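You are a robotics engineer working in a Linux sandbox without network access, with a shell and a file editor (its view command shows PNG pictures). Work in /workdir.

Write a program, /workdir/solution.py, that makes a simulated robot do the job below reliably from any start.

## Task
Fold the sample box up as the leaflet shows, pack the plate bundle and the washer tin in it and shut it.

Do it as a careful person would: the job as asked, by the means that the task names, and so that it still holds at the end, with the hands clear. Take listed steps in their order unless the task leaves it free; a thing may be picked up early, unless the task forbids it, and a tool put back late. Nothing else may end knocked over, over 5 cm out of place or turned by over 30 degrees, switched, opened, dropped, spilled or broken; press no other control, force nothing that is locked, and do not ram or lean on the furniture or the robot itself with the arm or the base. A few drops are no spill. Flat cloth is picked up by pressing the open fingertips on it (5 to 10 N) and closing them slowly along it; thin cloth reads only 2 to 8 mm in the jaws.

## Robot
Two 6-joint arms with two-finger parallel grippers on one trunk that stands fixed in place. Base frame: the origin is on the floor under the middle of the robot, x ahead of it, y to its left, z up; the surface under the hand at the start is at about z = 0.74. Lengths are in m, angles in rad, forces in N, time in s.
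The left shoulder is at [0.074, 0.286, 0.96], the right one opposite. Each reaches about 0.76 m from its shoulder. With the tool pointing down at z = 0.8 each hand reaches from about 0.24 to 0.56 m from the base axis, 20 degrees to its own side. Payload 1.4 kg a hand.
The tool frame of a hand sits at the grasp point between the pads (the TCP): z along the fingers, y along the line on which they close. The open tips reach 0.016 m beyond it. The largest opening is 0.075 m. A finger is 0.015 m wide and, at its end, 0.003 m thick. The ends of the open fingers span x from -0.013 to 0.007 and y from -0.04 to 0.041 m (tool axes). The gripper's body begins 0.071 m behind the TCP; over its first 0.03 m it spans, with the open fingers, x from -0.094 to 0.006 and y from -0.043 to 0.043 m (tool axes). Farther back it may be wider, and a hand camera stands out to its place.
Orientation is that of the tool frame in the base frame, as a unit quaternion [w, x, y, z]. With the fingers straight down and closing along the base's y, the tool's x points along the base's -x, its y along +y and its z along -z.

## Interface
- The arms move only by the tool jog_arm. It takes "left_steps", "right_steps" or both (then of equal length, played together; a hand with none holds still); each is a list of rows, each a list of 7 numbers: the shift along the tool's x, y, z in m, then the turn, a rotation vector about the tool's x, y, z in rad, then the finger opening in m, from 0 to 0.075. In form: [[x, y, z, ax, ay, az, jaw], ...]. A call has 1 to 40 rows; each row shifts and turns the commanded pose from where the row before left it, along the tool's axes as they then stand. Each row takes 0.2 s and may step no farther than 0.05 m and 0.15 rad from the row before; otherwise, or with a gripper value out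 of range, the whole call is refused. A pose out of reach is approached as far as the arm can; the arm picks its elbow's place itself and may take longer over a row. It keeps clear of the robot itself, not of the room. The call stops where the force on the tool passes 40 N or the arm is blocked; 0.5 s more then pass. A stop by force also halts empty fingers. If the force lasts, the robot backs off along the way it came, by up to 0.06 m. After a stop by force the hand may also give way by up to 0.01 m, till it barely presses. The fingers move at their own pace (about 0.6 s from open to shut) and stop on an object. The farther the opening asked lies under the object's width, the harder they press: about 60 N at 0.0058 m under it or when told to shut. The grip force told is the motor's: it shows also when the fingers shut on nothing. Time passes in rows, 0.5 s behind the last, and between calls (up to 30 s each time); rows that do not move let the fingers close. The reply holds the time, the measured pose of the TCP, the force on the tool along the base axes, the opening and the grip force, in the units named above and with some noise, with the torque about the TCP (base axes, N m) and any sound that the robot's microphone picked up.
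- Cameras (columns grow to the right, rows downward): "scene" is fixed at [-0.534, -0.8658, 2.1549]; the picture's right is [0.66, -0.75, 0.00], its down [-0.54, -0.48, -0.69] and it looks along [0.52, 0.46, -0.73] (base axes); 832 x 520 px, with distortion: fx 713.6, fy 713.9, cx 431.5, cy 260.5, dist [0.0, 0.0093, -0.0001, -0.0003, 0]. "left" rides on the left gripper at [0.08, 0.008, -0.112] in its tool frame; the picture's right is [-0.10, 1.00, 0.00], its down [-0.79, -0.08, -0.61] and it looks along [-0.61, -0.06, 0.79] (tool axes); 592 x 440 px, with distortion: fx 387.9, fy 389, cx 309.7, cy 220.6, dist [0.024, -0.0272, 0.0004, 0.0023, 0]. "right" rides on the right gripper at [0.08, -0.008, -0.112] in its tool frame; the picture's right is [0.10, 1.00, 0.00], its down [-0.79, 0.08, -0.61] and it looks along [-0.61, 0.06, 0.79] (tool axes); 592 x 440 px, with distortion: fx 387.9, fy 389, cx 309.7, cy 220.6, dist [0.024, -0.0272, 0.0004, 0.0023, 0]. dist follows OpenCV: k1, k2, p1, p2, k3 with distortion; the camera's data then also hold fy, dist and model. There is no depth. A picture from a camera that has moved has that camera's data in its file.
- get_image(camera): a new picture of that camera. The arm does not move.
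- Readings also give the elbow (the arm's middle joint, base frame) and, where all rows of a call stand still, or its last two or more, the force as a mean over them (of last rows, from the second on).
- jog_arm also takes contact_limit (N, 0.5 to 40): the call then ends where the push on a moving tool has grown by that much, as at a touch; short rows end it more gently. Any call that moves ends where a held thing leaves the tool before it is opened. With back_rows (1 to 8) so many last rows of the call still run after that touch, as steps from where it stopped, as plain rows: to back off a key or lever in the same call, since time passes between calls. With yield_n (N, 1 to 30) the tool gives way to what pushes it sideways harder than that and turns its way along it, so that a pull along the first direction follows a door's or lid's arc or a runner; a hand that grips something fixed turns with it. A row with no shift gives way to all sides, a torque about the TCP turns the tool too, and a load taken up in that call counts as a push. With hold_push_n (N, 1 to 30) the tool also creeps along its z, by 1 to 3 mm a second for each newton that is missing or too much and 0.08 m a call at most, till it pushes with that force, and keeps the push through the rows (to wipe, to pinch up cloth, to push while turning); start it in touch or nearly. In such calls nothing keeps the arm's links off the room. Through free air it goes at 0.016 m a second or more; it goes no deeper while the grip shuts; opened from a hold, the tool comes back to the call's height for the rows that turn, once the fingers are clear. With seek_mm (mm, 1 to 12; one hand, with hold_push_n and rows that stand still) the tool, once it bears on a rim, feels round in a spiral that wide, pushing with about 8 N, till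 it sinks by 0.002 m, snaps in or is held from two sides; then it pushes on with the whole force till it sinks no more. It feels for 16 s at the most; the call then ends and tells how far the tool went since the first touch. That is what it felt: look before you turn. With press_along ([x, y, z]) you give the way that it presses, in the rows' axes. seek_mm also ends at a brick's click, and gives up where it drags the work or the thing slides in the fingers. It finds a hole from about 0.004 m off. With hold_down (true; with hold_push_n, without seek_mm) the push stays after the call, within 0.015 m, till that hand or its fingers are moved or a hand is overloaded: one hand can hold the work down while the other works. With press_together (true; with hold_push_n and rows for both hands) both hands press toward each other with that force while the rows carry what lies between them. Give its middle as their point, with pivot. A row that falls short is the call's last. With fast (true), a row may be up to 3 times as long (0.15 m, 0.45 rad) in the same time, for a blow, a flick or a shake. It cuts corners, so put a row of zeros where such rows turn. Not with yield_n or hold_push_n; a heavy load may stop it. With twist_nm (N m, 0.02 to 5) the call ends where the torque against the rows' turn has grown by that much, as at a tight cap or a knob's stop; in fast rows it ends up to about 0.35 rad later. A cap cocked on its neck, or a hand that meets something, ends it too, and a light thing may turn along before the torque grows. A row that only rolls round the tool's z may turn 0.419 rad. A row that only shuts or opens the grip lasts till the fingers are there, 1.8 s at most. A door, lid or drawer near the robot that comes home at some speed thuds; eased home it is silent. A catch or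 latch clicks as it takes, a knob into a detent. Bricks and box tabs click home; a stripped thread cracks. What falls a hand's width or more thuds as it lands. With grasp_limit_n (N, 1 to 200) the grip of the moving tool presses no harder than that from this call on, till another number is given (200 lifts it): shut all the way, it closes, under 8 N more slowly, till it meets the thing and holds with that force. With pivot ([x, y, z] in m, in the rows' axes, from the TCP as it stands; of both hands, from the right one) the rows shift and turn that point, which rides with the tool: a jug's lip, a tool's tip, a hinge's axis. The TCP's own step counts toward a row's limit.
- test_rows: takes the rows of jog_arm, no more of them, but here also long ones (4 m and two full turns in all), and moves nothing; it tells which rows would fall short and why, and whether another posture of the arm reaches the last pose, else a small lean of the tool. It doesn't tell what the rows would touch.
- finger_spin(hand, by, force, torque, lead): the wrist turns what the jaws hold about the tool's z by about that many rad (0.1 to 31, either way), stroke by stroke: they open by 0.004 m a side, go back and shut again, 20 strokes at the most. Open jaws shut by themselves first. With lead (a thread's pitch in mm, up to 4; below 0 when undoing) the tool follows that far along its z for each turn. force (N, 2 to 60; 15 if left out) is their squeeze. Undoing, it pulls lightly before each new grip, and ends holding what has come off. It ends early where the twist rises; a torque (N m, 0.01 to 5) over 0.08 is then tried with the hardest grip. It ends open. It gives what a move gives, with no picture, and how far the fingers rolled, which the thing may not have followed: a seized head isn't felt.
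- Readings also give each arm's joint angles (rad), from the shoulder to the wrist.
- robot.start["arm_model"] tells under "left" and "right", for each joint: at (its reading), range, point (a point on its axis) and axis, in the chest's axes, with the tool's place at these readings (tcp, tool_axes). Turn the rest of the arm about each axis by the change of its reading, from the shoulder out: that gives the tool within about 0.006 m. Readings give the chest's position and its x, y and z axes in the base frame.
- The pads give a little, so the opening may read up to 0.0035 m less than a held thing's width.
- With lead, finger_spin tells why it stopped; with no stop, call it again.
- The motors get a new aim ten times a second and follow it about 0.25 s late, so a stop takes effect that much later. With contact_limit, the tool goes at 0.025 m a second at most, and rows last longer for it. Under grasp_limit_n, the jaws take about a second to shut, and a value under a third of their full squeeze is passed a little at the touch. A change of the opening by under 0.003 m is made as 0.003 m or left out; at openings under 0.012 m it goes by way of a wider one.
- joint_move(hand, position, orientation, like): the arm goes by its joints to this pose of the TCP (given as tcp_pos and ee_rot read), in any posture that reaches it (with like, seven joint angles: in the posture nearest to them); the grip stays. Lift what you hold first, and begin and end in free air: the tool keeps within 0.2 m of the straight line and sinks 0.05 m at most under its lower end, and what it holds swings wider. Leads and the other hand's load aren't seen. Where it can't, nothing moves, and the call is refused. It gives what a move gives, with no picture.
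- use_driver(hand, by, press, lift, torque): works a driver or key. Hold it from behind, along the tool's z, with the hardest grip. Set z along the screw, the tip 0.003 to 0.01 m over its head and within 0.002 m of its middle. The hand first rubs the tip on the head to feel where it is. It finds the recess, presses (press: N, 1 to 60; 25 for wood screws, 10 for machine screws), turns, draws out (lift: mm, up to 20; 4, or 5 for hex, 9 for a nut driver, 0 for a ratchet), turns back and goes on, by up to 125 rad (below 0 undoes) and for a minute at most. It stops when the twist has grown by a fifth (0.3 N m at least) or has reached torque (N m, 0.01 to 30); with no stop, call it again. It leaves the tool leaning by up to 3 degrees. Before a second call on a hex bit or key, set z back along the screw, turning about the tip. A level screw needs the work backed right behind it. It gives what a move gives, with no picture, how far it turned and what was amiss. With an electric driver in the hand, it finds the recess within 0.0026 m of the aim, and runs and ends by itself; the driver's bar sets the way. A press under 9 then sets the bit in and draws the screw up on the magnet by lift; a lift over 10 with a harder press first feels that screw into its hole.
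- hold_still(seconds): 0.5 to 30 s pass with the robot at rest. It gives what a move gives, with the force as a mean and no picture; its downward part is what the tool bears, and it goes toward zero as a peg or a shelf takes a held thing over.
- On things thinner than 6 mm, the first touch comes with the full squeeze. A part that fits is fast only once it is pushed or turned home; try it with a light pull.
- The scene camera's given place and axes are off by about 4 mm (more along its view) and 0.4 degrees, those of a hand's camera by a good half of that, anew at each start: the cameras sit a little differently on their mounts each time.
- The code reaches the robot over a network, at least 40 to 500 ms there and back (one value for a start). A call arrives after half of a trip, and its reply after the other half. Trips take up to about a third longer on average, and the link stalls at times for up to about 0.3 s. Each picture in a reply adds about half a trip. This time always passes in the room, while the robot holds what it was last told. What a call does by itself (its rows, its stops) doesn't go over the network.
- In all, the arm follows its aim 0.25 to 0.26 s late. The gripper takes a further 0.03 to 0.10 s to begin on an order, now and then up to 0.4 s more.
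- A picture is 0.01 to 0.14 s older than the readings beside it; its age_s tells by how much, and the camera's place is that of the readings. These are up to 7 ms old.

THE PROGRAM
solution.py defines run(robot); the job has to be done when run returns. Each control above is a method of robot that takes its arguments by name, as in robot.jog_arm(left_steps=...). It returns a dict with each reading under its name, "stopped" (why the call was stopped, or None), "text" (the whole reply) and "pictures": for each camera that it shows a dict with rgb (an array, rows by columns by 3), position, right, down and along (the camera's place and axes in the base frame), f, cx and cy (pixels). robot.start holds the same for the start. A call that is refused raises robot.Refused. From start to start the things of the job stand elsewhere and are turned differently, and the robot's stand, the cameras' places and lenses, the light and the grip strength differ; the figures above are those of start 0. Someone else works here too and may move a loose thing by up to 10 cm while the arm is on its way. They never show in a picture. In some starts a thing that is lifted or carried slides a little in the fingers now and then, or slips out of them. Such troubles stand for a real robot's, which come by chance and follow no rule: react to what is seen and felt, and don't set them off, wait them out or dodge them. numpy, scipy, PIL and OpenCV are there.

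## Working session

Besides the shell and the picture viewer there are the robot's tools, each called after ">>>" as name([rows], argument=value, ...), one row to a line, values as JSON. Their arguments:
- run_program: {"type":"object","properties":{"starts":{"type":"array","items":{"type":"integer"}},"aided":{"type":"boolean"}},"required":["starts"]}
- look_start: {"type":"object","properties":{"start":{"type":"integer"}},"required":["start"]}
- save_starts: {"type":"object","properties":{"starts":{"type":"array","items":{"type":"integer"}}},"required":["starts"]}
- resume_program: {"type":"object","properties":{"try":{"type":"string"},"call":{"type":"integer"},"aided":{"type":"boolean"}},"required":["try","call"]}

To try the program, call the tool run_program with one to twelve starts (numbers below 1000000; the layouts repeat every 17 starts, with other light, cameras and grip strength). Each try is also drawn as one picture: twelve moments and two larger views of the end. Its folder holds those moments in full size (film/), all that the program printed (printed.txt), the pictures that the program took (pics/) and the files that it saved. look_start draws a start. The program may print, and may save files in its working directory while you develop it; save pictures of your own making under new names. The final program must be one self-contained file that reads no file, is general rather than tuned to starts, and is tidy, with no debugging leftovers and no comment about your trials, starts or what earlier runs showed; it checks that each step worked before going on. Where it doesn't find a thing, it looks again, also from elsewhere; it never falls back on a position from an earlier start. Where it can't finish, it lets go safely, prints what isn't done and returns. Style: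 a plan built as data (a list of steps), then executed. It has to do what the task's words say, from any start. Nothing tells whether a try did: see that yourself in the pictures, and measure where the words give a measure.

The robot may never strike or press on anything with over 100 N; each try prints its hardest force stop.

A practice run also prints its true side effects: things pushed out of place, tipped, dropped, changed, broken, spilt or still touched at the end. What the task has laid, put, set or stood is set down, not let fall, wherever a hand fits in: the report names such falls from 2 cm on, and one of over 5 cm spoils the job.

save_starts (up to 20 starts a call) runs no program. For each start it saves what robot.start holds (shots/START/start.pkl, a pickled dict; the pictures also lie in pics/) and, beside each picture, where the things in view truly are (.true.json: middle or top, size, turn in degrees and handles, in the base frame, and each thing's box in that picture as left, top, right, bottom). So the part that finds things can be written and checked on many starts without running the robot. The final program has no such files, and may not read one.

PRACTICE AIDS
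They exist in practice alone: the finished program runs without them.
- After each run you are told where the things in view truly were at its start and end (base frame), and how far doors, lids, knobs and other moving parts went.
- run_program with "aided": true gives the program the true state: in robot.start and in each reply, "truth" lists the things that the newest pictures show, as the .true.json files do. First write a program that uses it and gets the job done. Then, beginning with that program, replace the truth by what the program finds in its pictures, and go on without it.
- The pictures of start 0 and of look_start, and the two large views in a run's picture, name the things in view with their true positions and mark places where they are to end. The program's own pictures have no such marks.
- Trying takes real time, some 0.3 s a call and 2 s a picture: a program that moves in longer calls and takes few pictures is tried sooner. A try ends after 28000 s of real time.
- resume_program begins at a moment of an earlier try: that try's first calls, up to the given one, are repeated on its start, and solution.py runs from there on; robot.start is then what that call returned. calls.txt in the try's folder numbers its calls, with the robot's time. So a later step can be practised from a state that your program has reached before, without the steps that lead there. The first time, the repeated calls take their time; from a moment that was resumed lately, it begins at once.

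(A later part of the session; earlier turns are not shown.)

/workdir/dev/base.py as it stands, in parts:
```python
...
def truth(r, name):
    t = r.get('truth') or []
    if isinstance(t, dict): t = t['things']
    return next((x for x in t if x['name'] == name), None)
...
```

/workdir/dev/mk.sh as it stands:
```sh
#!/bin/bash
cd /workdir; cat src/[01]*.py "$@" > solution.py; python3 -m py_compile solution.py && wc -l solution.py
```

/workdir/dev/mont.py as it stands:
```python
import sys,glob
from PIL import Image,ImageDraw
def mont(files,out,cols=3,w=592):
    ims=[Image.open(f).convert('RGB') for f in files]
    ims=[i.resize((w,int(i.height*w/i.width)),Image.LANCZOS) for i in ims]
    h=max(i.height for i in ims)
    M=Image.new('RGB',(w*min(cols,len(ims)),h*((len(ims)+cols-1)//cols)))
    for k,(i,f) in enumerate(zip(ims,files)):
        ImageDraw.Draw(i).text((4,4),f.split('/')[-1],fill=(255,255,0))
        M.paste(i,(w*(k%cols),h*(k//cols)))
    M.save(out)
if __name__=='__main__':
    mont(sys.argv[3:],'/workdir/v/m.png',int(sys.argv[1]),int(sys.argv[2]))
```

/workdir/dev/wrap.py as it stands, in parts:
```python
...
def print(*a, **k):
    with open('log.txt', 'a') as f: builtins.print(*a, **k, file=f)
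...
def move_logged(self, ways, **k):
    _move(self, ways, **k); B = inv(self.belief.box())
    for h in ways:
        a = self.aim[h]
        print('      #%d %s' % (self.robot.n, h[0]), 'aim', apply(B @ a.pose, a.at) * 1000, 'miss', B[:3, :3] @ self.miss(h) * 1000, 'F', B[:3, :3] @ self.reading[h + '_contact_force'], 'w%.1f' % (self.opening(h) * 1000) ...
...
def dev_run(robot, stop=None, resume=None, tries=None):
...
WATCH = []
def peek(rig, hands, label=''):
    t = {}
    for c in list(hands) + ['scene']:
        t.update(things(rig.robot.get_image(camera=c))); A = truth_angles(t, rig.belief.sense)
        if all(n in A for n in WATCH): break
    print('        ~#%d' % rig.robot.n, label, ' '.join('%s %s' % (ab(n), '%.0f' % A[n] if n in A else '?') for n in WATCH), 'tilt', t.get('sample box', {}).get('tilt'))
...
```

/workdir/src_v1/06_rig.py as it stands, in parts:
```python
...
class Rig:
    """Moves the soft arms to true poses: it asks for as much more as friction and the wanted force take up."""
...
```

```bash
cd /workdir; cat dev/wrap.py; ls dev; sed -n 255,274p src/09_strokes.py
```

```text
# ================================================================ development wrapper
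import pickle, time, os, traceback
np.set_printoptions(precision=1, suppress=True, linewidth=220)
import builtins
def print(*a, **k):
    with open('log.txt', 'a') as f: builtins.print(*a, **k, file=f)
if os.environ.get('OFFLINE'): print = builtins.print
class Counter:
    def __init__(s, r, n=0): s.r, s.n, s.start, s.Refused, s.truth, s.t, s.fresh, s.when = r, n, r.start, r.Refused, {}, 0, {}, {}
    def __getattr__(s, k):
        f = getattr(s.r, k)
        def g(**kw):
            s.n += 1
            try: r = f(**kw)
            except s.Refused as e: print('  !! #%d refused' % s.n, k, str(e)[:150]); raise
            s.t = r.get('time', s.t)
            if r.get('stopped'): print('  !! #%d' % s.n, r['stopped'][:100])
            for l in r['text'].split('\n'):
                if any(w in l.lower() for w in ('sound', 'click', 'thud', 'hear', 'crack', 'out of reach')): print('  ** #%d' % s.n, l[:120])
            if k == 'get_image': s.fresh = things(r); s.truth.update(s.fresh); s.when.update({n: s.n for n in s.fresh})
            return r
        return g
def things(r):
    t = r.get('truth') or []
    return {x['name']: x for x in (t['things'] if isinstance(t, dict) else t)}
def tname(n, sense):
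    if n == 'base': return 'sample box'
    a, b = ('right', 'left') if sense > 0 else ('left', 'right')
    return 'sample box ' + n.replace('wing', 'lid wing').replace('flap', 'lid flap').replace('near', a).replace('far', b)
def ab(n): return ''.join(w[0] for w in n.split()) if ' ' in n else n
def truth_angles(t, sense): return {n: t[tname(n, sense)]['now'] for n in CREASES if tname(n, sense) in t}
def truth_place(belief, t, angles):
    P = panel_poses({**belief.shape, **angles}); A = []; W = []
    for n, p in PANELS.items():
        if tname(n, belief.sense) in t:
            x = t[tname(n, belief.sense)]
            A.append((apply(P[p.parent], p.hinge)[:2] if p.parent else np.zeros(2)) * [belief.sense, 1]); W.append(x.get('pivot', x['centre'])[:2])
    if len(A) < 3: return None
    A = np.array(A) @ [1, 1j]; W = np.array(W) @ [1, 1j]
    r = ((W - W.mean()) * (A - A.mean()).conj()).sum(); r /= abs(r); c = W.mean() - r * A.mean()
    return np.array([c.real, c.imag, belief.x[2] + (np.angle(r) - belief.x[2] + np.pi) % (2 * np.pi) - np.pi])
SIGHTS = []
_sight = Eyes.sight
def sight_logged(self, hand):
    before = pickle.dumps(self.belief.__dict__); s = _sight(self, hand); s.n = self.rig.robot.n; s.truth = dict(self.rig.robot.fresh)
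    pickle.dump(dict(belief=before, hand=hand, n=s.n, white=self.white[hand], jaw=self.rig.opening(hand), other=self.planner.resting(OTHER[hand]), truth=s.truth,
                     items=dict(self.room.items), picture={k: v for k, v in s.picture.items() if k != 'rgb'}), open('sight%04d.pkl' % s.n, 'wb'))
    return s
Eyes.sight = sight_logged
_register = Eyes.register
def register_logged(self, sight, *a, **k):
    b = self.belief; tip = apply(inv(b.lens(sight.hand)), END); V = sight.view(); t0 = time.process_time()
    fit = _register(self, sight, *a, **k)
    d = (apply(inv(sight.view()), tip) - apply(inv(V), tip)) * 1000
    print('    fit #%d %s' % (sight.n, sight.hand[0]), '%d/%d' % (fit.found.sum(), fit.shown.sum()) if fit else 'NONE', d, '%.1fs' % (time.process_time() - t0))
    return fit
Eyes.register = register_logged
_best = Planner.best_of
def best_logged(self, options, box):
    t0 = time.process_time(); r = _best(self, options, box)
    print('    plan cost %.1f' % r[0], 'option', [o is r[1] for o in options].index(True) if r[1] else None, 'of', len(options), {h[0]: (R[:, 2].round(2).tolist(), R[:, 0].round(2).tolist()) for h, R in (r[2] or {}).items()} if r[1] else '', 'at', box[:2, 3] * 1000, '%.1fs' % (time.process_time() - t0))
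    return r
Planner.best_of = best_logged
_move = Rig.move
def move_logged(self, ways, **k):
    _move(self, ways, **k); B = inv(self.belief.box())
    for h in ways:
        a = self.aim[h]
        print('      #%d %s' % (self.robot.n, h[0]), 'aim', apply(B @ a.pose, a.at) * 1000, 'miss', B[:3, :3] @ self.miss(h) * 1000, 'F', B[:3, :3] @ self.reading[h + '_contact_force'], 'w%.1f' % (self.opening(h) * 1000))
Rig.move = move_logged
_grip = Rig.grip
def grip_logged(self, hand, jaw, *a, **k):
    w = _grip(self, hand, jaw, *a, **k); print('      #%d %s grip %.0f -> %.1f' % (self.robot.n, hand[0], jaw * 1000, w * 1000)); return w
Rig.grip = grip_logged
_stock = Job.take_stock
def stock_logged(self):
    d = self.doubts is not None and self.station is not None
    try: _stock(self)
    finally:
        if d: report(self.rig, self.room)
Job.take_stock = stock_logged
_spot = Eyes.spot
def spot_logged(self, name, sights, near=None):
    r = _spot(self, name, sights, near); t = self.rig.robot.truth.get(name)
    print('    spot #%d' % self.rig.robot.n, name, self.room.items[name] * [1000, 1000, 57.3] if r else None, t and (t['centre'], t['yaw'], t.get('tilt'))); return r
Eyes.spot = spot_logged
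RIG = ('jaw', 'sent', 'q', 'lag', 'aim', 'carrying', 'clicks')
def save_state(job, title):
    rig = job.rig
    d = dict(title=title, n=rig.robot.n, belief=vars(job.belief), room=vars(job.room), white=job.eyes.white, truth=rig.robot.truth,
             rig={k: getattr(rig, k) for k in RIG if k != 'aim'}, aim={h: tuple(a) for h, a in rig.aim.items()},
             job={k: v for k, v in vars(job).items() if k not in ('belief', 'room', 'rig', 'planner', 'eyes', 'way_back')})
    if not os.environ.get('OFFLINE'): pickle.dump(d, open('state%04d.pkl' % rig.robot.n, 'wb'))
def START_PICTURES(path):
    import glob; out = {}
    for f in sorted(glob.glob('/workdir/runs/*_start%s/sight0*.pkl' % path.split('_start')[1].split('/')[0]))[-40:]:
        d = pickle.load(open(f, 'rb')); out[d['hand']] = dict(d['picture'], rgb=np.zeros((440, 592, 3), np.uint8))
    return out
def load_state(robot, path):
    d = pickle.load(open(path, 'rb')); robot.n = d['n']; robot.truth = d['truth']
    job = Job.__new__(Job); job.belief = Belief.__new__(Belief); job.belief.fixed = []; job.belief.rests = ['base']; vars(job.belief).update(d['belief']); vars(job.belief).pop('lies_on', 0);
    if not job.belief.fixed and d['rig'].get('clicks'): job.belief.fixed = list(TRAY)
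    job.room = Room(); vars(job.room).update(d['room'])
    rig = job.rig = Rig.__new__(Rig); rig.robot, rig.belief, rig.reading = robot, job.belief, robot.start; rig.clicks = 0; vars(rig).update(d['rig']); rig.aim = {h: Aim(*a) for h, a in d['aim'].items()}
    job.planner = Planner(rig, job.room); robot.start.setdefault('pictures', {}); robot.start['pictures'] = {**START_PICTURES(path), **robot.start['pictures']}; job.eyes = Eyes(rig, job.planner); job.eyes.white = d['white']; job.way_back = None; vars(job).update(d['job'])
    return job, d['title']
class Enough(Exception): pass
def logged_plan(stop=None):
    def wrap(step):
        def action(job, *a):
            save_state(job, step.title)
            if step.title == stop: raise Enough
            print('=== #%d %.0fs' % (job.rig.robot.n, job.rig.robot.t), step.title, 'attempt', job.attempt); step.action(job, *a)
            if step.action is Job.survey: report(job.rig, job.room); print('edge %.3f station' % job.room.edge, job.station * [1000, 1000, 57.3]); save_map(job.room)
        return step._replace(action=action)
    return [wrap(s) for s in make_plan()]
def dev_run(robot, stop=None, resume=None, tries=None):
    robot = Counter(robot); plan = logged_plan(stop); first = 0
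    if tries: plan = [s._replace(tries=tries) for s in plan]
    if resume:
        job, title = load_state(robot, resume); first = [s.title for s in plan].index(title)
    else: job = Job(robot)
    undone = None
    try:
        for step in plan[first:]:
            if step.title == stop: job.take_stock(); save_state(job, stop); break
            if not job.achieve(step, plan) and not step.can_wait: undone = step.title; break
        with suppress(Failure): job.planner.travel(PARK)
    except Enough: pass
    except Exception: print(traceback.format_exc()); undone = 'CRASH'
    print('END', undone, '%.0fs' % robot.t); builtins.print('END', undone)
WATCH = []
def peek(rig, hands, label=''):
    t = {}
    for c in list(hands) + ['scene']:
        t.update(things(rig.robot.get_image(camera=c))); A = truth_angles(t, rig.belief.sense)
        if all(n in A for n in WATCH): break
    print('        ~#%d' % rig.robot.n, label, ' '.join('%s %s' % (ab(n), '%.0f' % A[n] if n in A else '?') for n in WATCH), 'tilt', t.get('sample box', {}).get('tilt'))
def watch(*names, hands=None):
    WATCH[:] = names
    def move(self, ways, **k):
        for aims in zip(*ways.values()):
            move_logged(self, {h: [a] for h, a in zip(ways, aims)}, **k); peek(self, ways)
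    def grip(self, hand, *a, **k):
        w = grip_logged(self, hand, *a, **k); peek(self, [hand]); return w
    Rig.move = lambda self, ways, **k: (move if hands is None or set(ways) & set(hands) else move_logged)(self, ways, **k); Rig.grip = grip
def report(rig, room, label=''):
    b = rig.belief; t = rig.robot.truth; A = truth_angles(t, b.sense); S = b.shape; p = truth_place(b, rig.robot.fresh, {**S, **A}); old = {n: rig.robot.n - rig.robot.when.get(tname(n, b.sense), 0) > 3 for n in CREASES}
    print('  #%d %.0fs cpu%.0f' % (rig.robot.n, rig.robot.t, time.process_time()), label, b.lies_on, b.x[:3] * [1000, 1000, 57.3], 'err', None if p is None else (b.x[:3] - p) * [1000, 1000, 57.3], 'tilt', t.get('sample box', {}).get('tilt'))
    print('     ', ' '.join('%s %.0f%s' % (ab(n), S[n], '(%.0f%s)' % (A[n], '~' if old[n] else '!!' * int(abs(A[n] - S[n]) > 6)) if n in A else '') for n in CREASES if max(abs(S[n]), abs(A.get(n, 0))) > 2 and not (n in b.fixed and abs(A.get(n, 90) - 90) < 4)))
def report_items(rig, room):
    t = rig.robot.truth
    for n in ITEMS: print('     ', n, room.items[n] * [1000, 1000, 57.3] if n in room.items else None, n in t and (t[n]['centre'], t[n]['yaw'], t[n].get('tilt')))
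def save_map(room, name='map.png'):
    cv2.imwrite(name, np.dstack([(room.low == 0) * 150, np.broadcast_to((room.XS < room.edge)[:, None], room.low.shape) * 100, (room.tall == 0) * 255]).astype(np.uint8)[::-1, ::-1])
b2.sh
base.py
bench.py
blank.py
body.py
calib.py
camlib.py
card.py
dry.py
e27.py
e28.py
e29.py
e30.py
e31.py
e32.py
e33.py
e34.py
e35.py
e36.py
ed.py
ends.py
fake.py
fitk.py
flat.py
fold.py
full.py
kin.py
last.sh
lg.py
lg.sh
mk.sh
mont.py
o1.py
off.py
off1.py
off2.py
old
ops.py
ov.py
pack.py
par.sh
pb.py
pb2.py
plan.py
pry.py
pry2.sh
r1.py
r2.py
rep.py
rig.py
scan.py
sh.py
sh2.py
sm.sh
st.py
t1.py
t2.py
t3.py
t4.py
t5.py
t6.py
t7.py
t8.py
t9.py
tips.py
w.sh
why.py
why2.py
wrap.py
x.py
x0.py
xp.py
    return hold._replace(keys=arc + [key._replace(shape=laid) for key in hold.keys[2:]], leave=hold.leave[:1] + arc[::-1])


def lid_at(shape, angle):
    """The shape with the lid turned this far from the table: the back wall goes first."""
    lid = max(shape['lid'], angle - 90)
    return {**shape, 'back wall': angle - lid, 'lid': lid}


def lid_key(shape, angle, push=None):
    """The shut fingers lead the lid near its front edge."""
    bent = lid_at(shape, angle)
    outward, onward = panel_ways(bent, 'lid')
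    tilt = np.interp(angle, [90, 130], [0.3, 0])
    way = -outward if np.radians(angle) + tilt > np.pi / 2 else rot(-tilt * X) @ -Z
    point = on_panel(bent, 'lid', 0.025, width('lid') + CARD / 2, -CARD / 2) + np.interp(angle, [120, 150], [0.022, 0.035]) * way
    push = np.interp(angle, [80, 100, 150], [0.8, 1.6, 1.2]) if push is None else push
    return Key(point + 0.003 * Y * (angle < 150), 0.0, push * onward - np.interp(angle, [30, 70], [1.5, 0]) * outward, NONE, -tilt * X, bent, 0.012)
```

```bash
cd /workdir; cat > dev/x.py <<'EOF'
def run(robot):
    WATCH[:] = ['back wall', 'lid', 'flap']
    def move(self, ways, **k):
        if len(ways) < 2: return move_logged(self, ways, **k)
        for aims in zip(*ways.values()):
            move_logged(self, {h: [a] for h, a in zip(ways, aims)}, **k); peek(self, ways)
            print('          box', self.robot.truth.get('sample box', {}).get('centre'), self.robot.truth.get('sample box front wall', {}).get('centre'))
    Rig.move = move
    dev_run(robot, resume='/workdir/runs/111_start83/state0678.pkl', tries=1)
EOF
dev/mk.sh dev/wrap.py dev/x.py; grep -n "def towing" -A 14 src/09_strokes.py; sed -n 235,317p src/05_sight.py
```

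```text
2458 solution.py
318:def towing(shape, move):
319-    """Slides the tray by its front wall."""
320-    grip = pinching(shape, 'front wall', 0, 0)
321-    moved = [key._replace(point=apply(move, key.point), tilt=rotvec(move[:3, :3]), shape={**shape, 'moved': move}, step=0.008) for key in grip.leave]
322-    return grip._replace(keys=grip.keys + moved, leave=())
323-
324-
325-def carrying(name, start, goal, turn, height):
326-    """Picks an item up at one place (x, y, yaw) and sets it down, turned by so much, at another."""
327-    item = ITEMS[name]
328-    pick = Key(np.r_[start[:2], 0.003], 0.075, NONE, NONE, -turn * Z, None, 0.006)
329-    put = Key(np.r_[goal[:2], height + 0.0035], 0.0, item.weight * Z, NONE, NONE, None, 0.004)
330-    loose = put._replace(jaw=item.across + 0.012, force=NONE)
331-    keys = [above(pick, 0.08), above(pick, 0.02), pick, above(pick, 0.08)._replace(jaw=0.0, force=put.force, step=0.012),
332-            above(put, 0.11)._replace(force=put.force), above(put, 0.012)._replace(force=put.force, step=0.012), put, loose, above(loose, 0.1)]
        misses, strength = steps_along(sight, edges, shown, reach)
        used, misses = np.flatnonzero(shown)[strength > 0.12], misses[strength > 0.12]
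        if len(used) < 12:
            return None
        J = slope(lambda d: (project(sight.picture, edge_points(*state(d))[0][:, used]) * edges.normals[used]).sum(-1), change)[1]
        d = np.zeros(len(change))
        for scale in (reach, reach / 2, reach / 3, max(reach / 5, 1.0)):
            weights = np.where(EDGE_CUT[used], 1, 0.3) / (1 + ((misses - J @ d) / scale) ** 2) ** 2 / max(1, reach / 4) ** 2 / 2
            information = J.T @ (weights[:, None] * J)
            d = np.linalg.solve(information + prior, J.T @ (weights * misses) - prior @ change)
        change += d
    found = np.zeros(len(EDGE), bool)
    found[used] = np.abs(misses - J @ d) < 2
    return Fit(state(change)[0], creases + change[6:], information, found, shown)


def evidence(sight, view, shape):
    """How plainly each cut edge and bent crease should show in a picture, and how surely a step shows there."""
    points, _, along, poses = edge_points(view, shape)
    pixels, depth = project(sight.picture, points), np.maximum(points[..., 2], 1e-3)
    tangent = project(sight.picture, points + 0.007 * along) - pixels
    direction = np.round(np.arctan2(-tangent[..., 0], tangent[..., 1]) * 8 / np.pi).astype(int) % 8
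    bends = np.abs(np.stack(np.broadcast_arrays(*(shape[name] for name in CREASES)), -1))[..., EDGE_CREASE]
    clear = (depth > 0.04) & (first_hits(poses, points / depth[..., None], EDGE_OWNER) > depth - 0.004) & pick(sight.free, pixels)
    plainly = clear * np.where(EDGE_CUT, 1, 0.5 * ramp(bends, 20, 45)) * ramp(np.linalg.norm(tangent, axis=-1), 0, 8)
    return plainly, np.take_along_axis(pick(sight.steps, pixels), direction[..., None], -1)[..., 0]


def shape_scores(views, shape, choices, left_out):
    """How well the pictures {sight: view} bear out a shape with each of the choices {crease: array} for some of its creases."""
    scores = np.zeros(len(next(iter(choices.values()))))
    for first in range(0, len(scores), 40):
        for sight, view in views.items():
            plainly, seen = evidence(sight, view, {**shape, **{name: a[first:first + 40] for name, a in choices.items()}})
            scores[first:first + 40] += (plainly * (seen - 0.4)) @ sure_edges(left_out)
    return scores


# ---------------------------------------------------------------- seeing the things to pack

Item = namedtuple('Item', 'across length weight turns pattern')


def ring(radius, z):
    turns = np.linspace(0, 2 * np.pi, 20, endpoint=False)
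    return np.c_[radius * np.cos(turns), radius * np.sin(turns), np.full(20, z)]


def plate_pattern():
    band, body = grid([-0.003, 0.003], np.linspace(-0.021, 0.021, 5), [0.014]), grid([-0.037, -0.011, 0.011, 0.037], [-0.021, 0, 0.021], [0.012])
    beside = np.vstack([grid([-0.033, -0.015, 0.015, 0.033], [-0.029, 0.029], [0.009]), grid([-0.046, 0.046], [-0.016, 0.016], [0.009])])
    return [('blue', band, 0.6 / len(band)), ('plain', body, 0.25 / len(body)), ('blue', body, -0.6 / len(body)), ('plain', beside, -0.15 / len(beside))]


ITEMS = {'plate bundle': Item(0.047, 0.08, 3.8, np.arange(0, np.pi, 0.26), plate_pattern()),
         'washer tin': Item(0.054, 0.054, 1.0, [0.0], [('red', ring(0.024, 0.014), 0.05), ('red', ring(0.032, 0.014), -0.05)])}


def is_round(name):
    return len(ITEMS[name].turns) == 1


def item_outline(name, T):
    item = ITEMS[name]
    return apply(T, ring(item.across / 2, 0) if is_round(name) else grid(*(np.linspace(-0.5, 0.5, 4) * size for size in (item.length, item.across)), [0]))


def spot_item(name, sights, near=None):
    """Where one of these pictures shows an item, anywhere or near a place; None if none does."""
    item, best = ITEMS[name], (0.55, None)
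    xs, ys = (np.arange(0.12, 0.8, 0.006), np.arange(-0.65, 0.65, 0.006)) if near is None else near[:2, None] + np.arange(-0.13, 0.13, 0.004)
    for sight in sights:
        layer, middles = item.pattern[0][0], grid(xs, ys)
        seeds = cv2.dilate(sight.layers[layer], np.ones((5, 5)))
        points = np.c_[middles, np.full(len(middles), TABLE + 0.014)] + item.pattern[0][1][2] * [1, 1, 0]
        middles = middles[pick(seeds, sight.pixels(points)) > 0.5]
        if len(middles):
            places = np.vstack([np.c_[middles, np.full(len(middles), turn)] for turn in item.turns])
            places = around(best_place(sight, item.pattern, places)[1], 0.008, 0.001, 0 if is_round(name) else 0.2, 0.025)
            scores = sight.match(item.pattern, places)
            if scores.max() > best[0]:
                best = scores.max(), places[scores > scores.max() - 0.02].mean(0)
    return best[1]
```

>>> resume_program(try="111_start83", call=678, aided=true)

```text
start 83: the program ran to its end; ended at 2326 s after 96 calls; force stops 0; side effects: none; picture: runs/112_start83/film.png
truly, at the start (base frame, m): sample box middle [0.326, 0.072, 0.741], turned -3.0 degrees; plate bundle middle [0.261, -0.228, 0.748], turned -57.0 degrees; sample box inside top [0.326, 0.074, 0.743], turned -3.0 degrees; washer tin middle [0.406, -0.211, 0.748], turned -77.0 degrees; sample box back wall middle [0.332, 0.181, 0.741], turned to -0.0 degrees (shut 90.0, open 0.0); sample box left side middle [0.212, 0.079, 0.741], turned to -0.0 degrees (shut 90.0, open 0.0); sample box left back ear middle [0.218, 0.186, 0.741], turned to 0.0 degrees (shut 90.0, open 0.0); sample box right side middle [0.44, 0.065, 0.741], turned to -0.0 degrees (shut 90.0, open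 0.0); sample box right back ear middle [0.446, 0.173, 0.741], turned to 0.0 degrees (shut 90.0, open 0.0); sample box front wall middle [0.32, -0.037, 0.741], turned to -0.0 degrees (shut 90.0, open 0.0); sample box lid middle [0.338, 0.285, 0.741], turned to 0.0 degrees (shut 90.0, open 0.0); sample box left front ear middle [0.206, -0.029, 0.741], turned to -0.0 degrees (shut 90.0, open 0.0); sample box wall top middle [0.318, -0.068, 0.741], turned to -0.0 degrees (shut 90.0, open 0.0); sample box right front ear middle [0.433, -0.042, 0.741], turned to -0.0 degrees (shut 90.0, open 0.0); sample box left lid wing middle [0.235, 0.294, 0.741], turned to 0.0 degrees (shut 90.0, open 0.0); sample box inner wall middle [0.316, -0.098, 0.741], turned to 0.0 degrees (shut 90.0, open 0.0)
truly, at the end (base frame, m): sample box middle [0.349, -0.166, 0.741], turned 12.0 degrees; plate bundle middle [0.312, -0.169, 0.751], turned 101.0 degrees; folded work shirt middle [0.34, 0.646, 0.769], turned -89.0 degrees; sample box wall top middle [0.365, -0.243, 0.797], turned to 76.0 degrees (shut 90.0, open 0.0); sample box front wall middle [0.366, -0.246, 0.769], turned to 89.7 degrees (shut 90.0, open 0.0); sample box inner wall middle [0.365, -0.239, 0.771], turned to 103.1 degrees (shut 90.0, open 0.0); sample box left side middle [0.264, -0.184, 0.769], turned to 89.9 degrees (shut 90.0, open 0.0); sample box right side middle [0.434, -0.148, 0.769], turned to 90.1 degrees (shut 90.0, open 0.0); ear defenders middle [-0.05, -0.75, 1.001], turned 170.0 degrees
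truly, parts that move: sample box back wall turns from 90 (shut) to 0 (open) degrees: -0 at the start, -2.7 to 90.5 on the way, 44 at the end; sample box left side turns from 90 (shut) to 0 (open) degrees: -0 at the start, -0 to 140.8 on the way, 89.9 at the end; sample box left back ear turns from 90 (shut) to 0 (open) degrees: 0 at the start, -9.7 to 157.6 on the way, 88.7 at the end; sample box right side turns from 90 (shut) to 0 (open) degrees: -0 at the start, -0 to 146 on the way, 90.1 at the end; sample box right back ear turns from 90 (shut) to 0 (open) degrees: 0 at the start, -22.3 to 156.5 on the way, 88.3 at the end; sample box front wall turns from 90 (shut) to 0 (open) degrees: -0 at the start, -0.2 to 90.5 on the way, 89.7 at the end; sample box lid turns from 90 (shut) to 0 (open) degrees: 0 at the start, -1.3 to 39.3 on the way, 26.5 at the end; sample box left front ear turns from 90 (shut) to 0 (open) degrees: -0 at the start, -9.5 to 151.7 on the way, 89.6 at the end
END shut the lid
```

```bash
cd /workdir; tac runs/112_start83/log.txt | sed '/plan cost.*option 0 of 1/q' | tac | grep -v " r aim" | sed -E 's/ +/ /g; s/tilt.*//; s/w0.0//' | cut -c1-150 | paste -sd' ' | sed 's/ #[0-9]* l aim/\n&/g' | cut -c1-260 | head -40; grep -B12 "plan cost.*option 0 of 1" runs/112_start83/log.txt | tail -14 | cut -c1-200; ls runs/112_start83/pics | tail -75 | grep png | tr '\n' ' '
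```

```text
 plan cost 0.7 option 0 of 1 {'l': ([-0.1, 0.02, -1.0], [0.98, -0.2, -0.1]), 'r': ([0.0, 0.72, -0.7], [0.87, 0.35, 0.36])} at [333.9 -78.5] 0.7s  fit #716 l 64/87 [-0.9 -1.4 0.3] 0.0s  fit #717 r 49/80 [0.6 0.9 0.2] 0.1s 
 #718 l aim [ 25. 279.7 165.1] miss [-0.2 -0.7 -2.4] F [ 0. -0.7 0.1]   ~#719 bw 31 lid -1 flap 69   box [0.331, -0.078, 0.741] [0.335, -0.159, 0.769] 
 #720 l aim [ 25. 279.7 85.1] miss [ 0.5 -1.7 -1.4] F [-0.5 0.3 0.6]   ~#721 bw 31 lid -1 flap 69   box [0.331, -0.078, 0.741] [0.335, -0.159, 0.769] 
 #722 l aim [ 25. 259.7 85.1] miss [-1.2 -3.4 0.3] F [1.6 1.9 0.3]   ~#723 bw 32 lid -1 flap 69   box [0.331, -0.081, 0.741] [0.335, -0.162, 0.769] 
 #724 l aim [ 25. 237.8 116.1] miss [-1.8 -4.2 0.7] F [ 0.4 1. -0.8]   ~#725 bw 42 lid -1 flap 69   box [0.331, -0.081, 0.741] [0.335, -0.162, 0.769] 
 #726 l aim [ 25. 210.7 142.7] miss [-2.2 -5. 1. ] F [-0.5 1.2 -0.8]   ~#727 bw 51 lid 1 flap 69   box [0.331, -0.081, 0.741] [0.335, -0.162, 0.769] 
 #728 l aim [ 25. 179.3 164. ] miss [-2.4 -3.7 -0.8] F [0.3 0.7 0.2]   ~#729 bw 60 lid 2 flap 69   box [0.331, -0.081, 0.741] [0.335, -0.162, 0.769] 
 #730 l aim [ 25. 144.5 179.3] miss [-2.3 -3.9 0. ] F [0.5 1.4 0. ]   ~#731 bw 70 lid 4 flap 69   box [0.331, -0.081, 0.741] [0.335, -0.162, 0.769] 
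 #732 l aim [ 25. 111.1 187.2] miss [-2.6 -3.7 -0.3] F [ 1.3 0.8 -1. ]   ~#733 bw 79 lid 5 flap 69   box [0.331, -0.081, 0.741] [0.335, -0.162, 0.769] 
 #734 l aim [ 25. 79.6 189. ] miss [-2.3 -5.6 -0.1] F [ 0. 1.5 -0.4]   ~#735 bw 88 lid 6 flap 69   box [0.331, -0.081, 0.741] [0.335, -0.162, 0.769] 
 #736 l aim [ 25. 55.8 186. ] miss [-1.8 -5.7 0.2] F [ 1.4 1.8 -0.2]   ~#737 bw 90 lid 13 flap 69   box [0.331, -0.081, 0.741] [0.335, -0.162, 0.769] 
 #738 l aim [ 25. 32.9 178.7] miss [-2.1 -4. -0.1] F [ 0. 2.1 -0.3]   ~#739 bw 90 lid 22 flap 69   box [0.331, -0.081, 0.741] [0.335, -0.162, 0.769] 
 #740 l aim [ 25. 12.7 165.9] miss [-2.5 -3.7 -0.2] F [ 1.6 3.4 -0.3]   ~#741 bw 90 lid 33 flap 69   box [0.331, -0.081, 0.741] [0.335, -0.162, 0.769] 
 #742 l aim [ 25. -3.4 146.9] miss [-0.5 5.1 5.9] F [2.2 5.1 1.4]   ~#743 bw 90 lid 39 flap 69   box [0.331, -0.081, 0.741] [0.335, -0.162, 0.769] 
 #744 l aim [ 25. -21.1 117.7] miss [ 1.8 33.4 23. ] F [1.2 8.7 9.5]   ~#745 bw 90 lid 39 flap 69   box [0.331, -0.081, 0.741] [0.335, -0.162, 0.769] 
 #746 l aim [ 25. -21.1 117.7] miss [ 2.4 34.1 22.2] F [-0.1 5.3 9.1]   ~#747 bw 90 lid 39 flap 69   box [0.331, -0.081, 0.741] [0.335, -0.163, 0.769] 
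 #748 l aim [ 25. -23.2 114.1] miss [ 2.6 36.1 25.5] F [0.2 7.6 9.7]   ~#749 bw 90 lid 39 flap 69   box [0.331, -0.081, 0.741] [0.335, -0.163, 0.769] 
 #750 l aim [ 25. -25.1 110.4] miss [ 3. 38.3 28.4] F [-0.4 7.3 11.9]   ~#751 bw 90 lid 39 flap 69   box [0.331, -0.081, 0.741] [0.335, -0.163, 0.769] 
 #752 l aim [ 25. -29.4 100.9] miss [ 1.3 22.1 10.8] F [1.3 5.1 3.7]   ~#753 bw 90 lid 39 flap 71   box [0.335, -0.121, 0.741] [0.346, -0.202, 0.769] 
 #754 l aim [ 25. -32.9 91.1] miss [ 2.7 27.8 18.3] F [-0.9 2.3 6.9]   ~#755 bw 90 lid 39 flap 80   box [0.335, -0.121, 0.741] [0.346, -0.202, 0.769] 
 #756 l aim [ 25. -34.5 85. ] miss [ 5.8 35.4 16.7] F [1.9 5.7 6.6]   ~#757 bw 90 lid 39 flap 70   box [0.335, -0.122, 0.741] [0.346, -0.203, 0.769] 
 #758 l aim [ 25. -35.4 81. ] miss [ 7.2 39.2 17.2] F [ 1.6 8.3 10.4]   ~#759 bw 90 lid 39 flap 70   box [0.335, -0.122, 0.741] [0.346, -0.203, 0.769] 
 #760 l aim [ 25. -37.3 68.6] miss [11.4 51.2 17.3] F [0.9 6.8 8.1]   ~#761 bw 90 lid 39 flap 70   box [0.335, -0.122, 0.741] [0.346, -0.203, 0.769] 
 #762 l aim [ 25. -37.9 58.2] miss [ 6.1 31.7 11.6] F [-0.6 2.3 5.6]   ~#763 bw 90 lid 30 flap 70   box [0.347, -0.159, 0.741] [0.364, -0.239, 0.769] 
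 #764 l aim [ 25. -37.9 58.2] miss [ 6.5 32.4 -0.8] F [0.5 2.9 7.7]   ~#765 bw 90 lid 31 flap 70   box [0.347, -0.16, 0.741] [0.364, -0.24, 0.769] 
 #766 l aim [ 25. -37.9 58.2] miss [ 6.2 30.3 -0.7] F [1.9 4.4 0.4]   ~#767 bw 90 lid 30 flap 70   box [0.347, -0.162, 0.741] [0.364, -0.242, 0.769] 
 #768 l aim [ 25. -37.9 118.2] miss [-6.9 5. -3.4] F [-0.2 -0.6 -0.5]   ~#769 bw 87 lid 27 flap 69   box [0.349, -0.166, 0.741] [0.366, -0.246, 0.769]  fit #771 l 80/136 [-7.5 -2.5 -0.7] 0.1s  fit #772 r 59/104 [-0.3 0.6 -1. ] 0.1s  #772 2310s cpu16 base [ 352
--
    fit #708 l 90/124 [ 0.9 -2.1 -0.1] 0.1s
  #708 2235s cpu10  base [333.3 -77.5   2.9] err [ 2.5 -0.7 -0.2] tilt 0
      wt 90(77!!) iw 90(102!!) bw 32(31) lid -3(-1) flap 75(69) nw 102(103) nbe 85(87) fw 86 fbe 86(87)
    plan cost 0.0 option 0 of 2 {'r': ([-0.2, 0.0, -0.98], [0.98, 0.0, -0.2])} at [333.3 -77.5] 0.1s
    fit #710 r 39/40 [0.4 1.5 0. ] 0.0s
      #711 r aim [  0.6 -70.6 100. ] miss [ 2.1 -0.9 -1.3] F [ 0.6 -1.5 -0.2] w40.0
    fit #713 r 101/185 [ 0. -0. -0.] 0.1s
    fit #714 l 85/124 [13.8  8.  -0.1] 0.1s
    fit #713 r 102/185 [-1.5 -2.8  0.2] 0.1s
    fit #714 l 86/124 [ 0.3  0.4 -0.2] 0.0s
  #714 2254s cpu11  base [333.9 -78.5   2.7] err [ 2.9 -0.7 -0. ] tilt 0
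      wt 90(76!!) iw 90(103!!) bw 33(31) lid -4(-1) flap 76(69!!) nw 102(103) nbe 85(87) fw 86 fbe 86(87)
    plan cost 0.7 option 0 of 1 {'l': ([-0.1, 0.02, -1.0], [0.98, -0.2, -0.1]), 'r': ([0.0, 0.72, -0.7], [0.87, 0.35, 0.36])} at [333.9 -78.5] 0.7s
766_right.png 767_left.png 769_right.png 773_right.png 774_left.png 776_right.png 779_right.png 780_left.png 782_left.png 783_right.png 785_left.png 787_left.png 789_left.png 791_left.png 793_left.png 795_left.png 797_left.png 799_left.png 801_left.png 803_left.png 805_left.png 807_left.png 809_left.png 811_left.png 813_left.png 815_left.png 817_left.png 819_left.png 821_left.png 823_left.png 825_left.png 827_left.png 829_left.png 831_left.png 833_left.png 835_left.png 837_left.png 838_right.png 
```

```bash
cd /workdir; sed -n '/fold the back wall up/,$p' runs/111_start83/log.txt | grep -E "^===|^ +[a-z]+ -?[0-9]+ " | sed -E 's/ +/ /g' | cut -c1-120 | head -50; grep -E "fw" runs/112_start83/log.txt | head -8 | sed -E 's/ +/ /g'; python3 dev/mont.py 3 560 runs/112_start83/pics/{803,805,807}_*.png
```

```text
=== #522 1607s fold the back wall up attempt 0
 bw 37 flap 9 nw 16 nbe 87 fw 10 fbe 87
=== #533 1662s fold the far wing in attempt 0
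 bw 37 lid -3 flap 9 nw 16 nbe 87 fw 10 fbe 87
 bw 37 lid -3 flap 9 nw 16 nbe 87 fw 10 fbe 87
 bw 34 lid 3 flap 9 nw 16 nbe 88 fw 110 fbe 85
=== #561 1772s fold the near wing in attempt 0
 bw 30 flap 7 nw 16 nbe 87 fw 84 fbe 87
 bw 30 flap 8 nw 15 nbe 88 fw 84 fbe 87
 bw 30 flap 8 nw 15 nbe 88 fw 84 fbe 88
 bw 30 flap 9 nw 15 nbe 88 fw 84 fbe 87
 bw 31 flap 9 nw 15 nbe 88 fw 84 fbe 88
 bw 31 flap 8 nw 15 nbe 88 fw 84 fbe 87
 bw 31 flap 9 nw 104 nbe 88 fw 85 fbe 87
=== #622 1968s fold the flap in attempt 0
 bw 30 flap 69 nw 103 nbe 89 fw 86 fbe 87
=== #637 2030s set the tray down attempt 0
 bw 30 flap 69 nw 103 nbe 88 fw 86 fbe 87
=== #644 2057s pack the plate bundle attempt 0
 bw 30 flap 69 nw 104 nbe 88 fw 85 fbe 87
=== #661 2100s pack the washer tin attempt 0
 bw 30 flap 70 nw 104 nbe 86 fw 86 fbe 86
=== #678 2139s shut the lid attempt 0
 bw 30 flap 70 nw 104 nbe 85 fw 85 fbe 86
 bw 31 flap 70 nw 103 nbe 85 fw 85 fbe 86
 bw 31 flap 70 nw 102 nbe 85 fw 85 fbe 87
 bw 32 lid -2 flap 74 nw 102 nbe 85 fw 85 fbe 87
 bw 32 lid -3 flap 76 nw 101 nbe 85 fw 85 fbe 87
 bw 33 lid -4 flap 76 nw 101 nbe 85 fw 85 fbe 87
 bw 90 lid 90 flap 87 nw 90 nbe 89 fw 92 fbe 102
 wt 90(80!!) iw 90(99!!) bw 30(31) flap 71(69) nw 104(103) nbe 85(87) fw 85 fbe 86(87)
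 wt 90(79!!) iw 90(100!!) bw 31(31) flap 70(69) nw 102(103) nbe 85(87) fw 85 fbe 86(87)
 wt 90(78!!) iw 90(101!!) bw 31(31) flap 70(69) nw 102(103) nbe 85(87) fw 86 fbe 86(87)
 wt 90(77!!) iw 90(102!!) bw 32(31) flap 73(69) nw 102(103) nbe 85(87) fw 86 fbe 86(87)
 wt 90(77!!) iw 90(102!!) bw 32(31) lid -3(-1) flap 75(69) nw 102(103) nbe 85(87) fw 86 fbe 86(87)
 wt 90(76!!) iw 90(103!!) bw 33(31) lid -4(-1) flap 76(69!!) nw 102(103) nbe 85(87) fw 86 fbe 86(87)
 wt 90(76!!) iw 90(103!!) bw 75(75) lid 26(26) flap 88(69!!) nw 103(103) nbe 85(89) fw 86(84) fbe 86(89)
```

View /workdir/v/m.png

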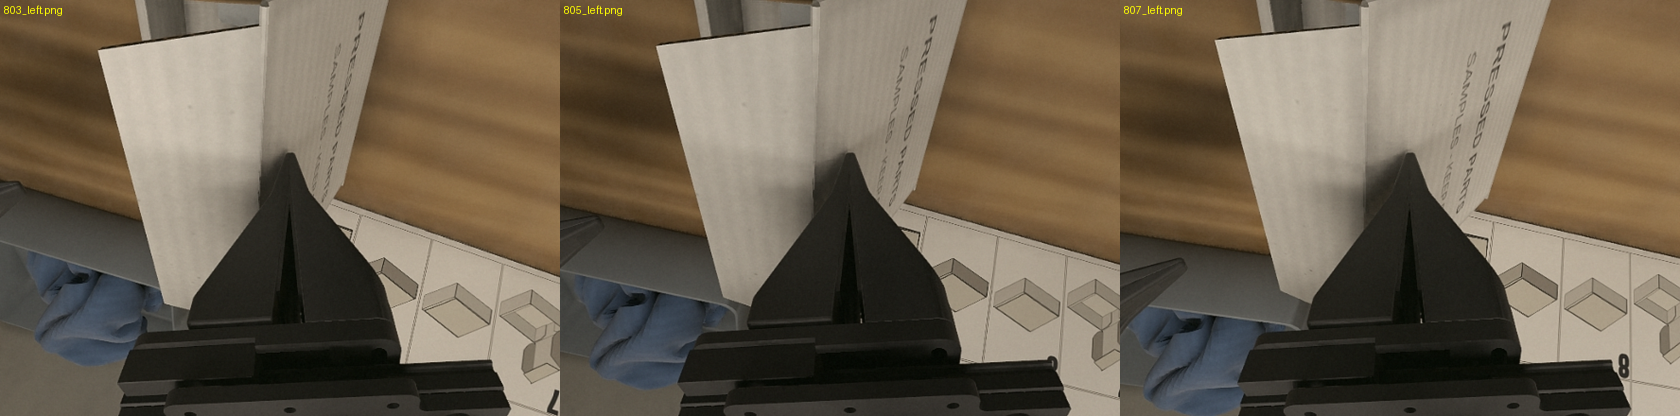

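```bash
cd /workdir; cat dev/off.py | head -40; cat dev/t5.py | head -30; cat src/04_belief.py | sed -n 20,129p
```

```text
import sys
src=''.join(open('/workdir/dev/%s.py'%f).read() for f in 'kin body calib flat tips rig card plan xp fold ops'.split()); exec(src)
class R0: start=pickle.load(open('/workdir/shots/11/start.pkl','rb')); Refused=Exception
def load(p, wall=0.66):
    rig=restore(R0,'/workdir/runs/'+p); return planner(rig,wall)
def why(pl, hand, st, n=3, box=None):
    box = pl.belief.box() if box is None else box
    found, costs, shapes = pl.rate(hand, st, box)
    for S, c in list(zip(found, costs))[:n]:
        q, m = pl.belief.joints(hand, np.stack([key_pose(box, S, k) for k in st.keys]))
        B = [arm_balls(hand, q[i][None], k.jaw) for i, k in enumerate(st.keys)]
        print(hand, 'cost %.1f' % c, 'z', S[:, 2], 'x', S[:, 0]); print('  margin', (m * 100).round().astype(int)); print('  room  ', np.array([pl.room_gap(b)[0] for b in B]).__mul__(1000).round().astype(int)); print('  box   ', np.array([pl.box_gap(b, k.angles, st.touches)[0] for b, k in zip(B, st.keys)]).__mul__(1000).round().astype(int))
from why import *
job,title=start('/workdir/runs/105_start49/state0049.pkl')
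name='plate bundle'; job.eyes.find_item(name); job.room.free_about_items()
old=S.Rig.send
def send(self,goals,**k):
    if 'right' in goals:
        out=[]
        for n,row,at in self.rows(goals):
            q=S.ik('right',at['right'])[0]; B=S.arm_balls('right',q,row['right'][6]); g=np.array([S.trunk_gap(b[None]) for b in B]); out.append('%d:%.0f@%d'%(len(out)+1,g.min()*1000,g.argmin()))
        print(' '.join(out))
    old(self,goals,**k)
S.Rig.send=send
job.nudge(name); print(len(S.FINGER)*2, len(S.FINGER)*2+len(S.PALM))
    """A Kalman filter over the box's place, each arm's errors (stand, joint zeros, flex under load, camera mount, and
    a rest that holds only near the last look) and the box's creases."""

    ARM = np.r_[[0.002] * 3, [0.005] * 3, [0.035] * 6, FLEX * [0, 1, 1, 0.4, 0.4, 0], [0.002] * 3, [0.004] * 3,
                [0.0011] * 3, [0.0035] * 3]
    AT = {'left': 3, 'right': 33, 'creases': 63}

    def __init__(self, start):
        self.x = np.zeros(63 + len(CREASES))
        self.P = np.diag(np.r_[0.1, 0.1, 0.3, self.ARM, self.ARM, [0.005] * len(CREASES)] ** 2)
        self.looked = {h: ik(h, read_pose(start, h))[0] for h in SIDE}
        self.mount = {h: inv(read_pose(start, h)) @ camera_pose(start['pictures'][h]) for h in SIDE}
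        self.sense, self.fixed, self.rests = 1.0, [], ['base']

    @property
    def lies_on(self):
        """The likeliest of the panels that the box may rest on."""
        return self.rests[0]

    @property
    def creases(self):
        return self.x[self.AT['creases']:].copy()

    @property
    def shape(self):
        return dict(zip(CREASES, np.degrees(self.creases)), held=self.lies_on)

    def box(self, x=None):
        """The box's pose; with the lid to the robot's left, its frame is a mirrored one."""
        return on_table((self.x if x is None else x)[..., :3]) * [self.sense, 1, 1, 1]

    def nearness(self, hand, q):
        return np.exp(-np.linalg.norm((q - self.looked[hand]) * [1, 1, 1, 0.7, 0.7, 0.3], axis=-1) / 0.8)

    def tool(self, hand, q, x=None):
        """Where the tool truly is when the joints read q."""
        p = (self.x if x is None else x)[..., self.AT[hand]:]
        T = fk(hand, q + p[..., 6:12] - (FLEX + p[..., 12:18]) * weight_torques(chain(hand, q)))
        return twist(p[..., :6], shoulder(hand)) @ T @ small(p[..., 24:30] * self.nearness(hand, q)[..., None])

    def body(self, hand, q, jaw):
        """The arm's true shape when the joints read q."""
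        return arm_balls(hand, ik(hand, self.tool(hand, q))[0], jaw)

    def joints(self, hand, T):
        """The readings at which the tool truly has the pose T, and their margin to the limits."""
        aim = T
        for _ in range(3):
            q = ik(hand, aim)[0]
            aim = aim @ inv(self.tool(hand, q)) @ T
        return ik(hand, aim)

    def lens(self, hand, x=None):
        """A hand's camera in its tool's frame."""
        return self.mount[hand] @ small((self.x if x is None else x)[..., self.AT[hand] + 18:self.AT[hand] + 24])

    def camera(self, hand, q, x=None):
        return self.tool(hand, q, x) @ self.lens(hand, x)

    def view(self, hand, q, x=None):
        """The box's pose in a camera's frame."""
        return inv(self.camera(hand, q, x)) @ self.box(x)

    def move_on(self, hand, q):
        """Lets the local rest fade for a look from a new posture."""
        k, near = slice(self.AT[hand] + 24, self.AT[hand] + 30), min(self.nearness(hand, q), 0.97)
        self.x[k] *= near
        self.P[k] *= near
        self.P[:, k] *= near
        self.P[k, k] += np.diag((1 - near ** 2) * self.ARM[24:] ** 2)
        self.looked[hand] = q

    def loosen(self, shift, turn, bend=0.0):
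        """The box may have moved and its creases may have given."""
        self.P += np.diag(np.r_[shift, shift, turn, np.zeros(60), bend * ~np.isin(CREASES, self.fixed)] ** 2)

    def reset(self, indices, values, spread):
        self.x[indices], self.P[indices], self.P[:, indices] = values, 0, 0
        self.P[indices, indices] = np.square(spread)

    def place(self, place, shift=0.015, turn=0.05):
        self.reset([0, 1, 2], place, [shift, shift, turn])

    def assume(self, shape, spread=0.07):
        free = [name for name in shape if name not in self.fixed]
        self.reset([self.AT['creases'] + CREASES.index(name) for name in free], np.radians([shape[name] for name in free]), spread)

    def fix(self, shape):
        """These creases are locked from now on."""
        self.assume(shape, 0.015)
        self.fixed += list(shape)

    def difference(self, hand, q, view, creases):
        """The function of the state that tells how far a camera's view and the creases are from these."""
        return lambda x: np.concatenate([as_vector(inv(view) @ self.view(hand, q, x)), x[..., self.AT['creases']:] - creases], -1)

    def spread(self, hand, q):
        """The covariance of a camera's view of the box and of the creases."""
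        J = slope(self.difference(hand, q, self.view(hand, q), 0.0), self.x)[1]
        return J @ self.P @ J.T

    def learn(self, function, information):
        """Takes in that function(state) is zero, with this inverse covariance."""
        x = self.x
        for _ in range(3):
            miss, J = slope(function, x)
            gain = self.P @ J.T @ information @ np.linalg.inv(np.eye(len(miss)) + J @ self.P @ J.T @ information)
            x = self.x - gain @ (miss + J @ (self.x - x))
        self.x, P = x, self.P - gain @ J @ self.P
        self.P = (P + P.T) / 2
```

```bash
cd /workdir; grep -l "sight%04d\|sight0" dev/*.py; cat dev/rep.py | head -40; cat dev/ov.py | head -30
```

```text
dev/wrap.py
import os; os.environ['OFFLINE']='1'
import pickle, sys, glob, time, numpy as np, cv2
sys.path.insert(0,'/workdir')
import solution as S
import functools
@functools.cache
def PICS(run):
    fs=sorted(glob.glob(f'/workdir/runs/{run}/pics/*_left.png')+glob.glob(f'/workdir/runs/{run}/pics/*_right.png'),key=lambda f:int(os.path.basename(f).split('_')[0]))
    return fs[-len(numbers(run)):]
def load(run, n, belief=None):
    d=pickle.load(open(f'/workdir/runs/{run}/sight{n:04d}.pkl','rb'))
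    if belief is None: belief=S.Belief.__new__(S.Belief); belief.fixed=[]; belief.rests=['base']; belief.__dict__.update(pickle.loads(d['belief']))
    f=[PICS(run)[numbers(run).index(n)]]
    pic=dict(d['picture'],rgb=cv2.imread(f[0])[...,::-1].copy())
    s=S.Sight(belief,d['hand'],pic,d['white'],d['jaw'],d['other']); s.n=n; s.truth=d['truth']; s.d=d; return s
@functools.cache
def numbers(run): return sorted(int(f[-8:-4]) for f in glob.glob(f'/workdir/runs/{run}/sight*.pkl'))
def overlay(s, fit=None, scale=1):
    im=s.picture['rgb'][...,::-1].copy(); im[~s.free]=im[~s.free]*0.6
    im=cv2.resize(im,None,fx=scale,fy=scale)
    e=S.box_edges(s,s.view() if fit is None else fit.view,s.belief.shape if fit is None else dict(zip(S.CREASES,np.degrees(fit.creases))))
    for i,p in enumerate(e.pixels):
        if e.shown[i]: cv2.circle(im,tuple(int(v) for v in (p+0.5)*scale),1,(255,0,0) if fit is None else (0,200,0) if fit.found[i] else (0,0,255),-1)
    cv2.putText(im,str(s.n),(4,16),0,0.6,(0,255,255),2); return im
def sheet(ims,cols,out='/workdir/v/m.png',w=None):
    if w: ims=[cv2.resize(i,(w,i.shape[0]*w//i.shape[1]),interpolation=cv2.INTER_AREA) for i in ims]
    ims=ims+[ims[0]*0]*(-len(ims)%cols); cv2.imwrite(out,np.vstack([np.hstack(ims[i:i+cols]) for i in range(0,len(ims),cols)]))
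class Stub: pass
def eyes_for(belief):
    rig=Stub(); rig.belief=belief; rig.robot=Stub(); rig.robot.truth={}; rig.robot.n=0; rig.robot.t=0; room=S.Room(); pl=S.Planner(rig,room); return S.Eyes(rig,pl)
import pickle,sys
exec(open('kin.py').read());exec(open('body.py').read())
from camlib import *
outs=[]
for s in (5,4,2,16):
    st=pickle.load(open(f'../shots/{s}/start.pkl','rb'));c=st['pictures']['scene'];im=cv2.resize(c['rgb'][:,:,::-1],None,fx=2,fy=2)
    im=cv2.convertScaleAbs(im,alpha=1.5)
    for h in SIDE:
        B=arm_balls(h,canon(h,st[h+'_joint angles']),0.075)
        for p,b in zip(proj(c,B[:,:3]),B):
            z=(b[:3]-c['position'])@c['along']
            if z>0.1: cv2.circle(im,(int(p[0]*2),int(p[1]*2)),int(2*c['f']*b[3]/z),(0,255,0),1)
    for z in(0.89,):
      P=proj(c,[[0.15,y,z] for y in np.linspace(-.42,.42,22)])
      for p in P: cv2.circle(im,(int(p[0]*2),int(p[1]*2)),3,(0,0,255),-1)
    outs.append(im)
cv2.imwrite('../v/m.png',np.vstack([np.hstack([outs[0][:,500:1500],outs[1][:,664:]]),np.hstack([outs[2][:,:1000],outs[3][:,:1000]])]))
```

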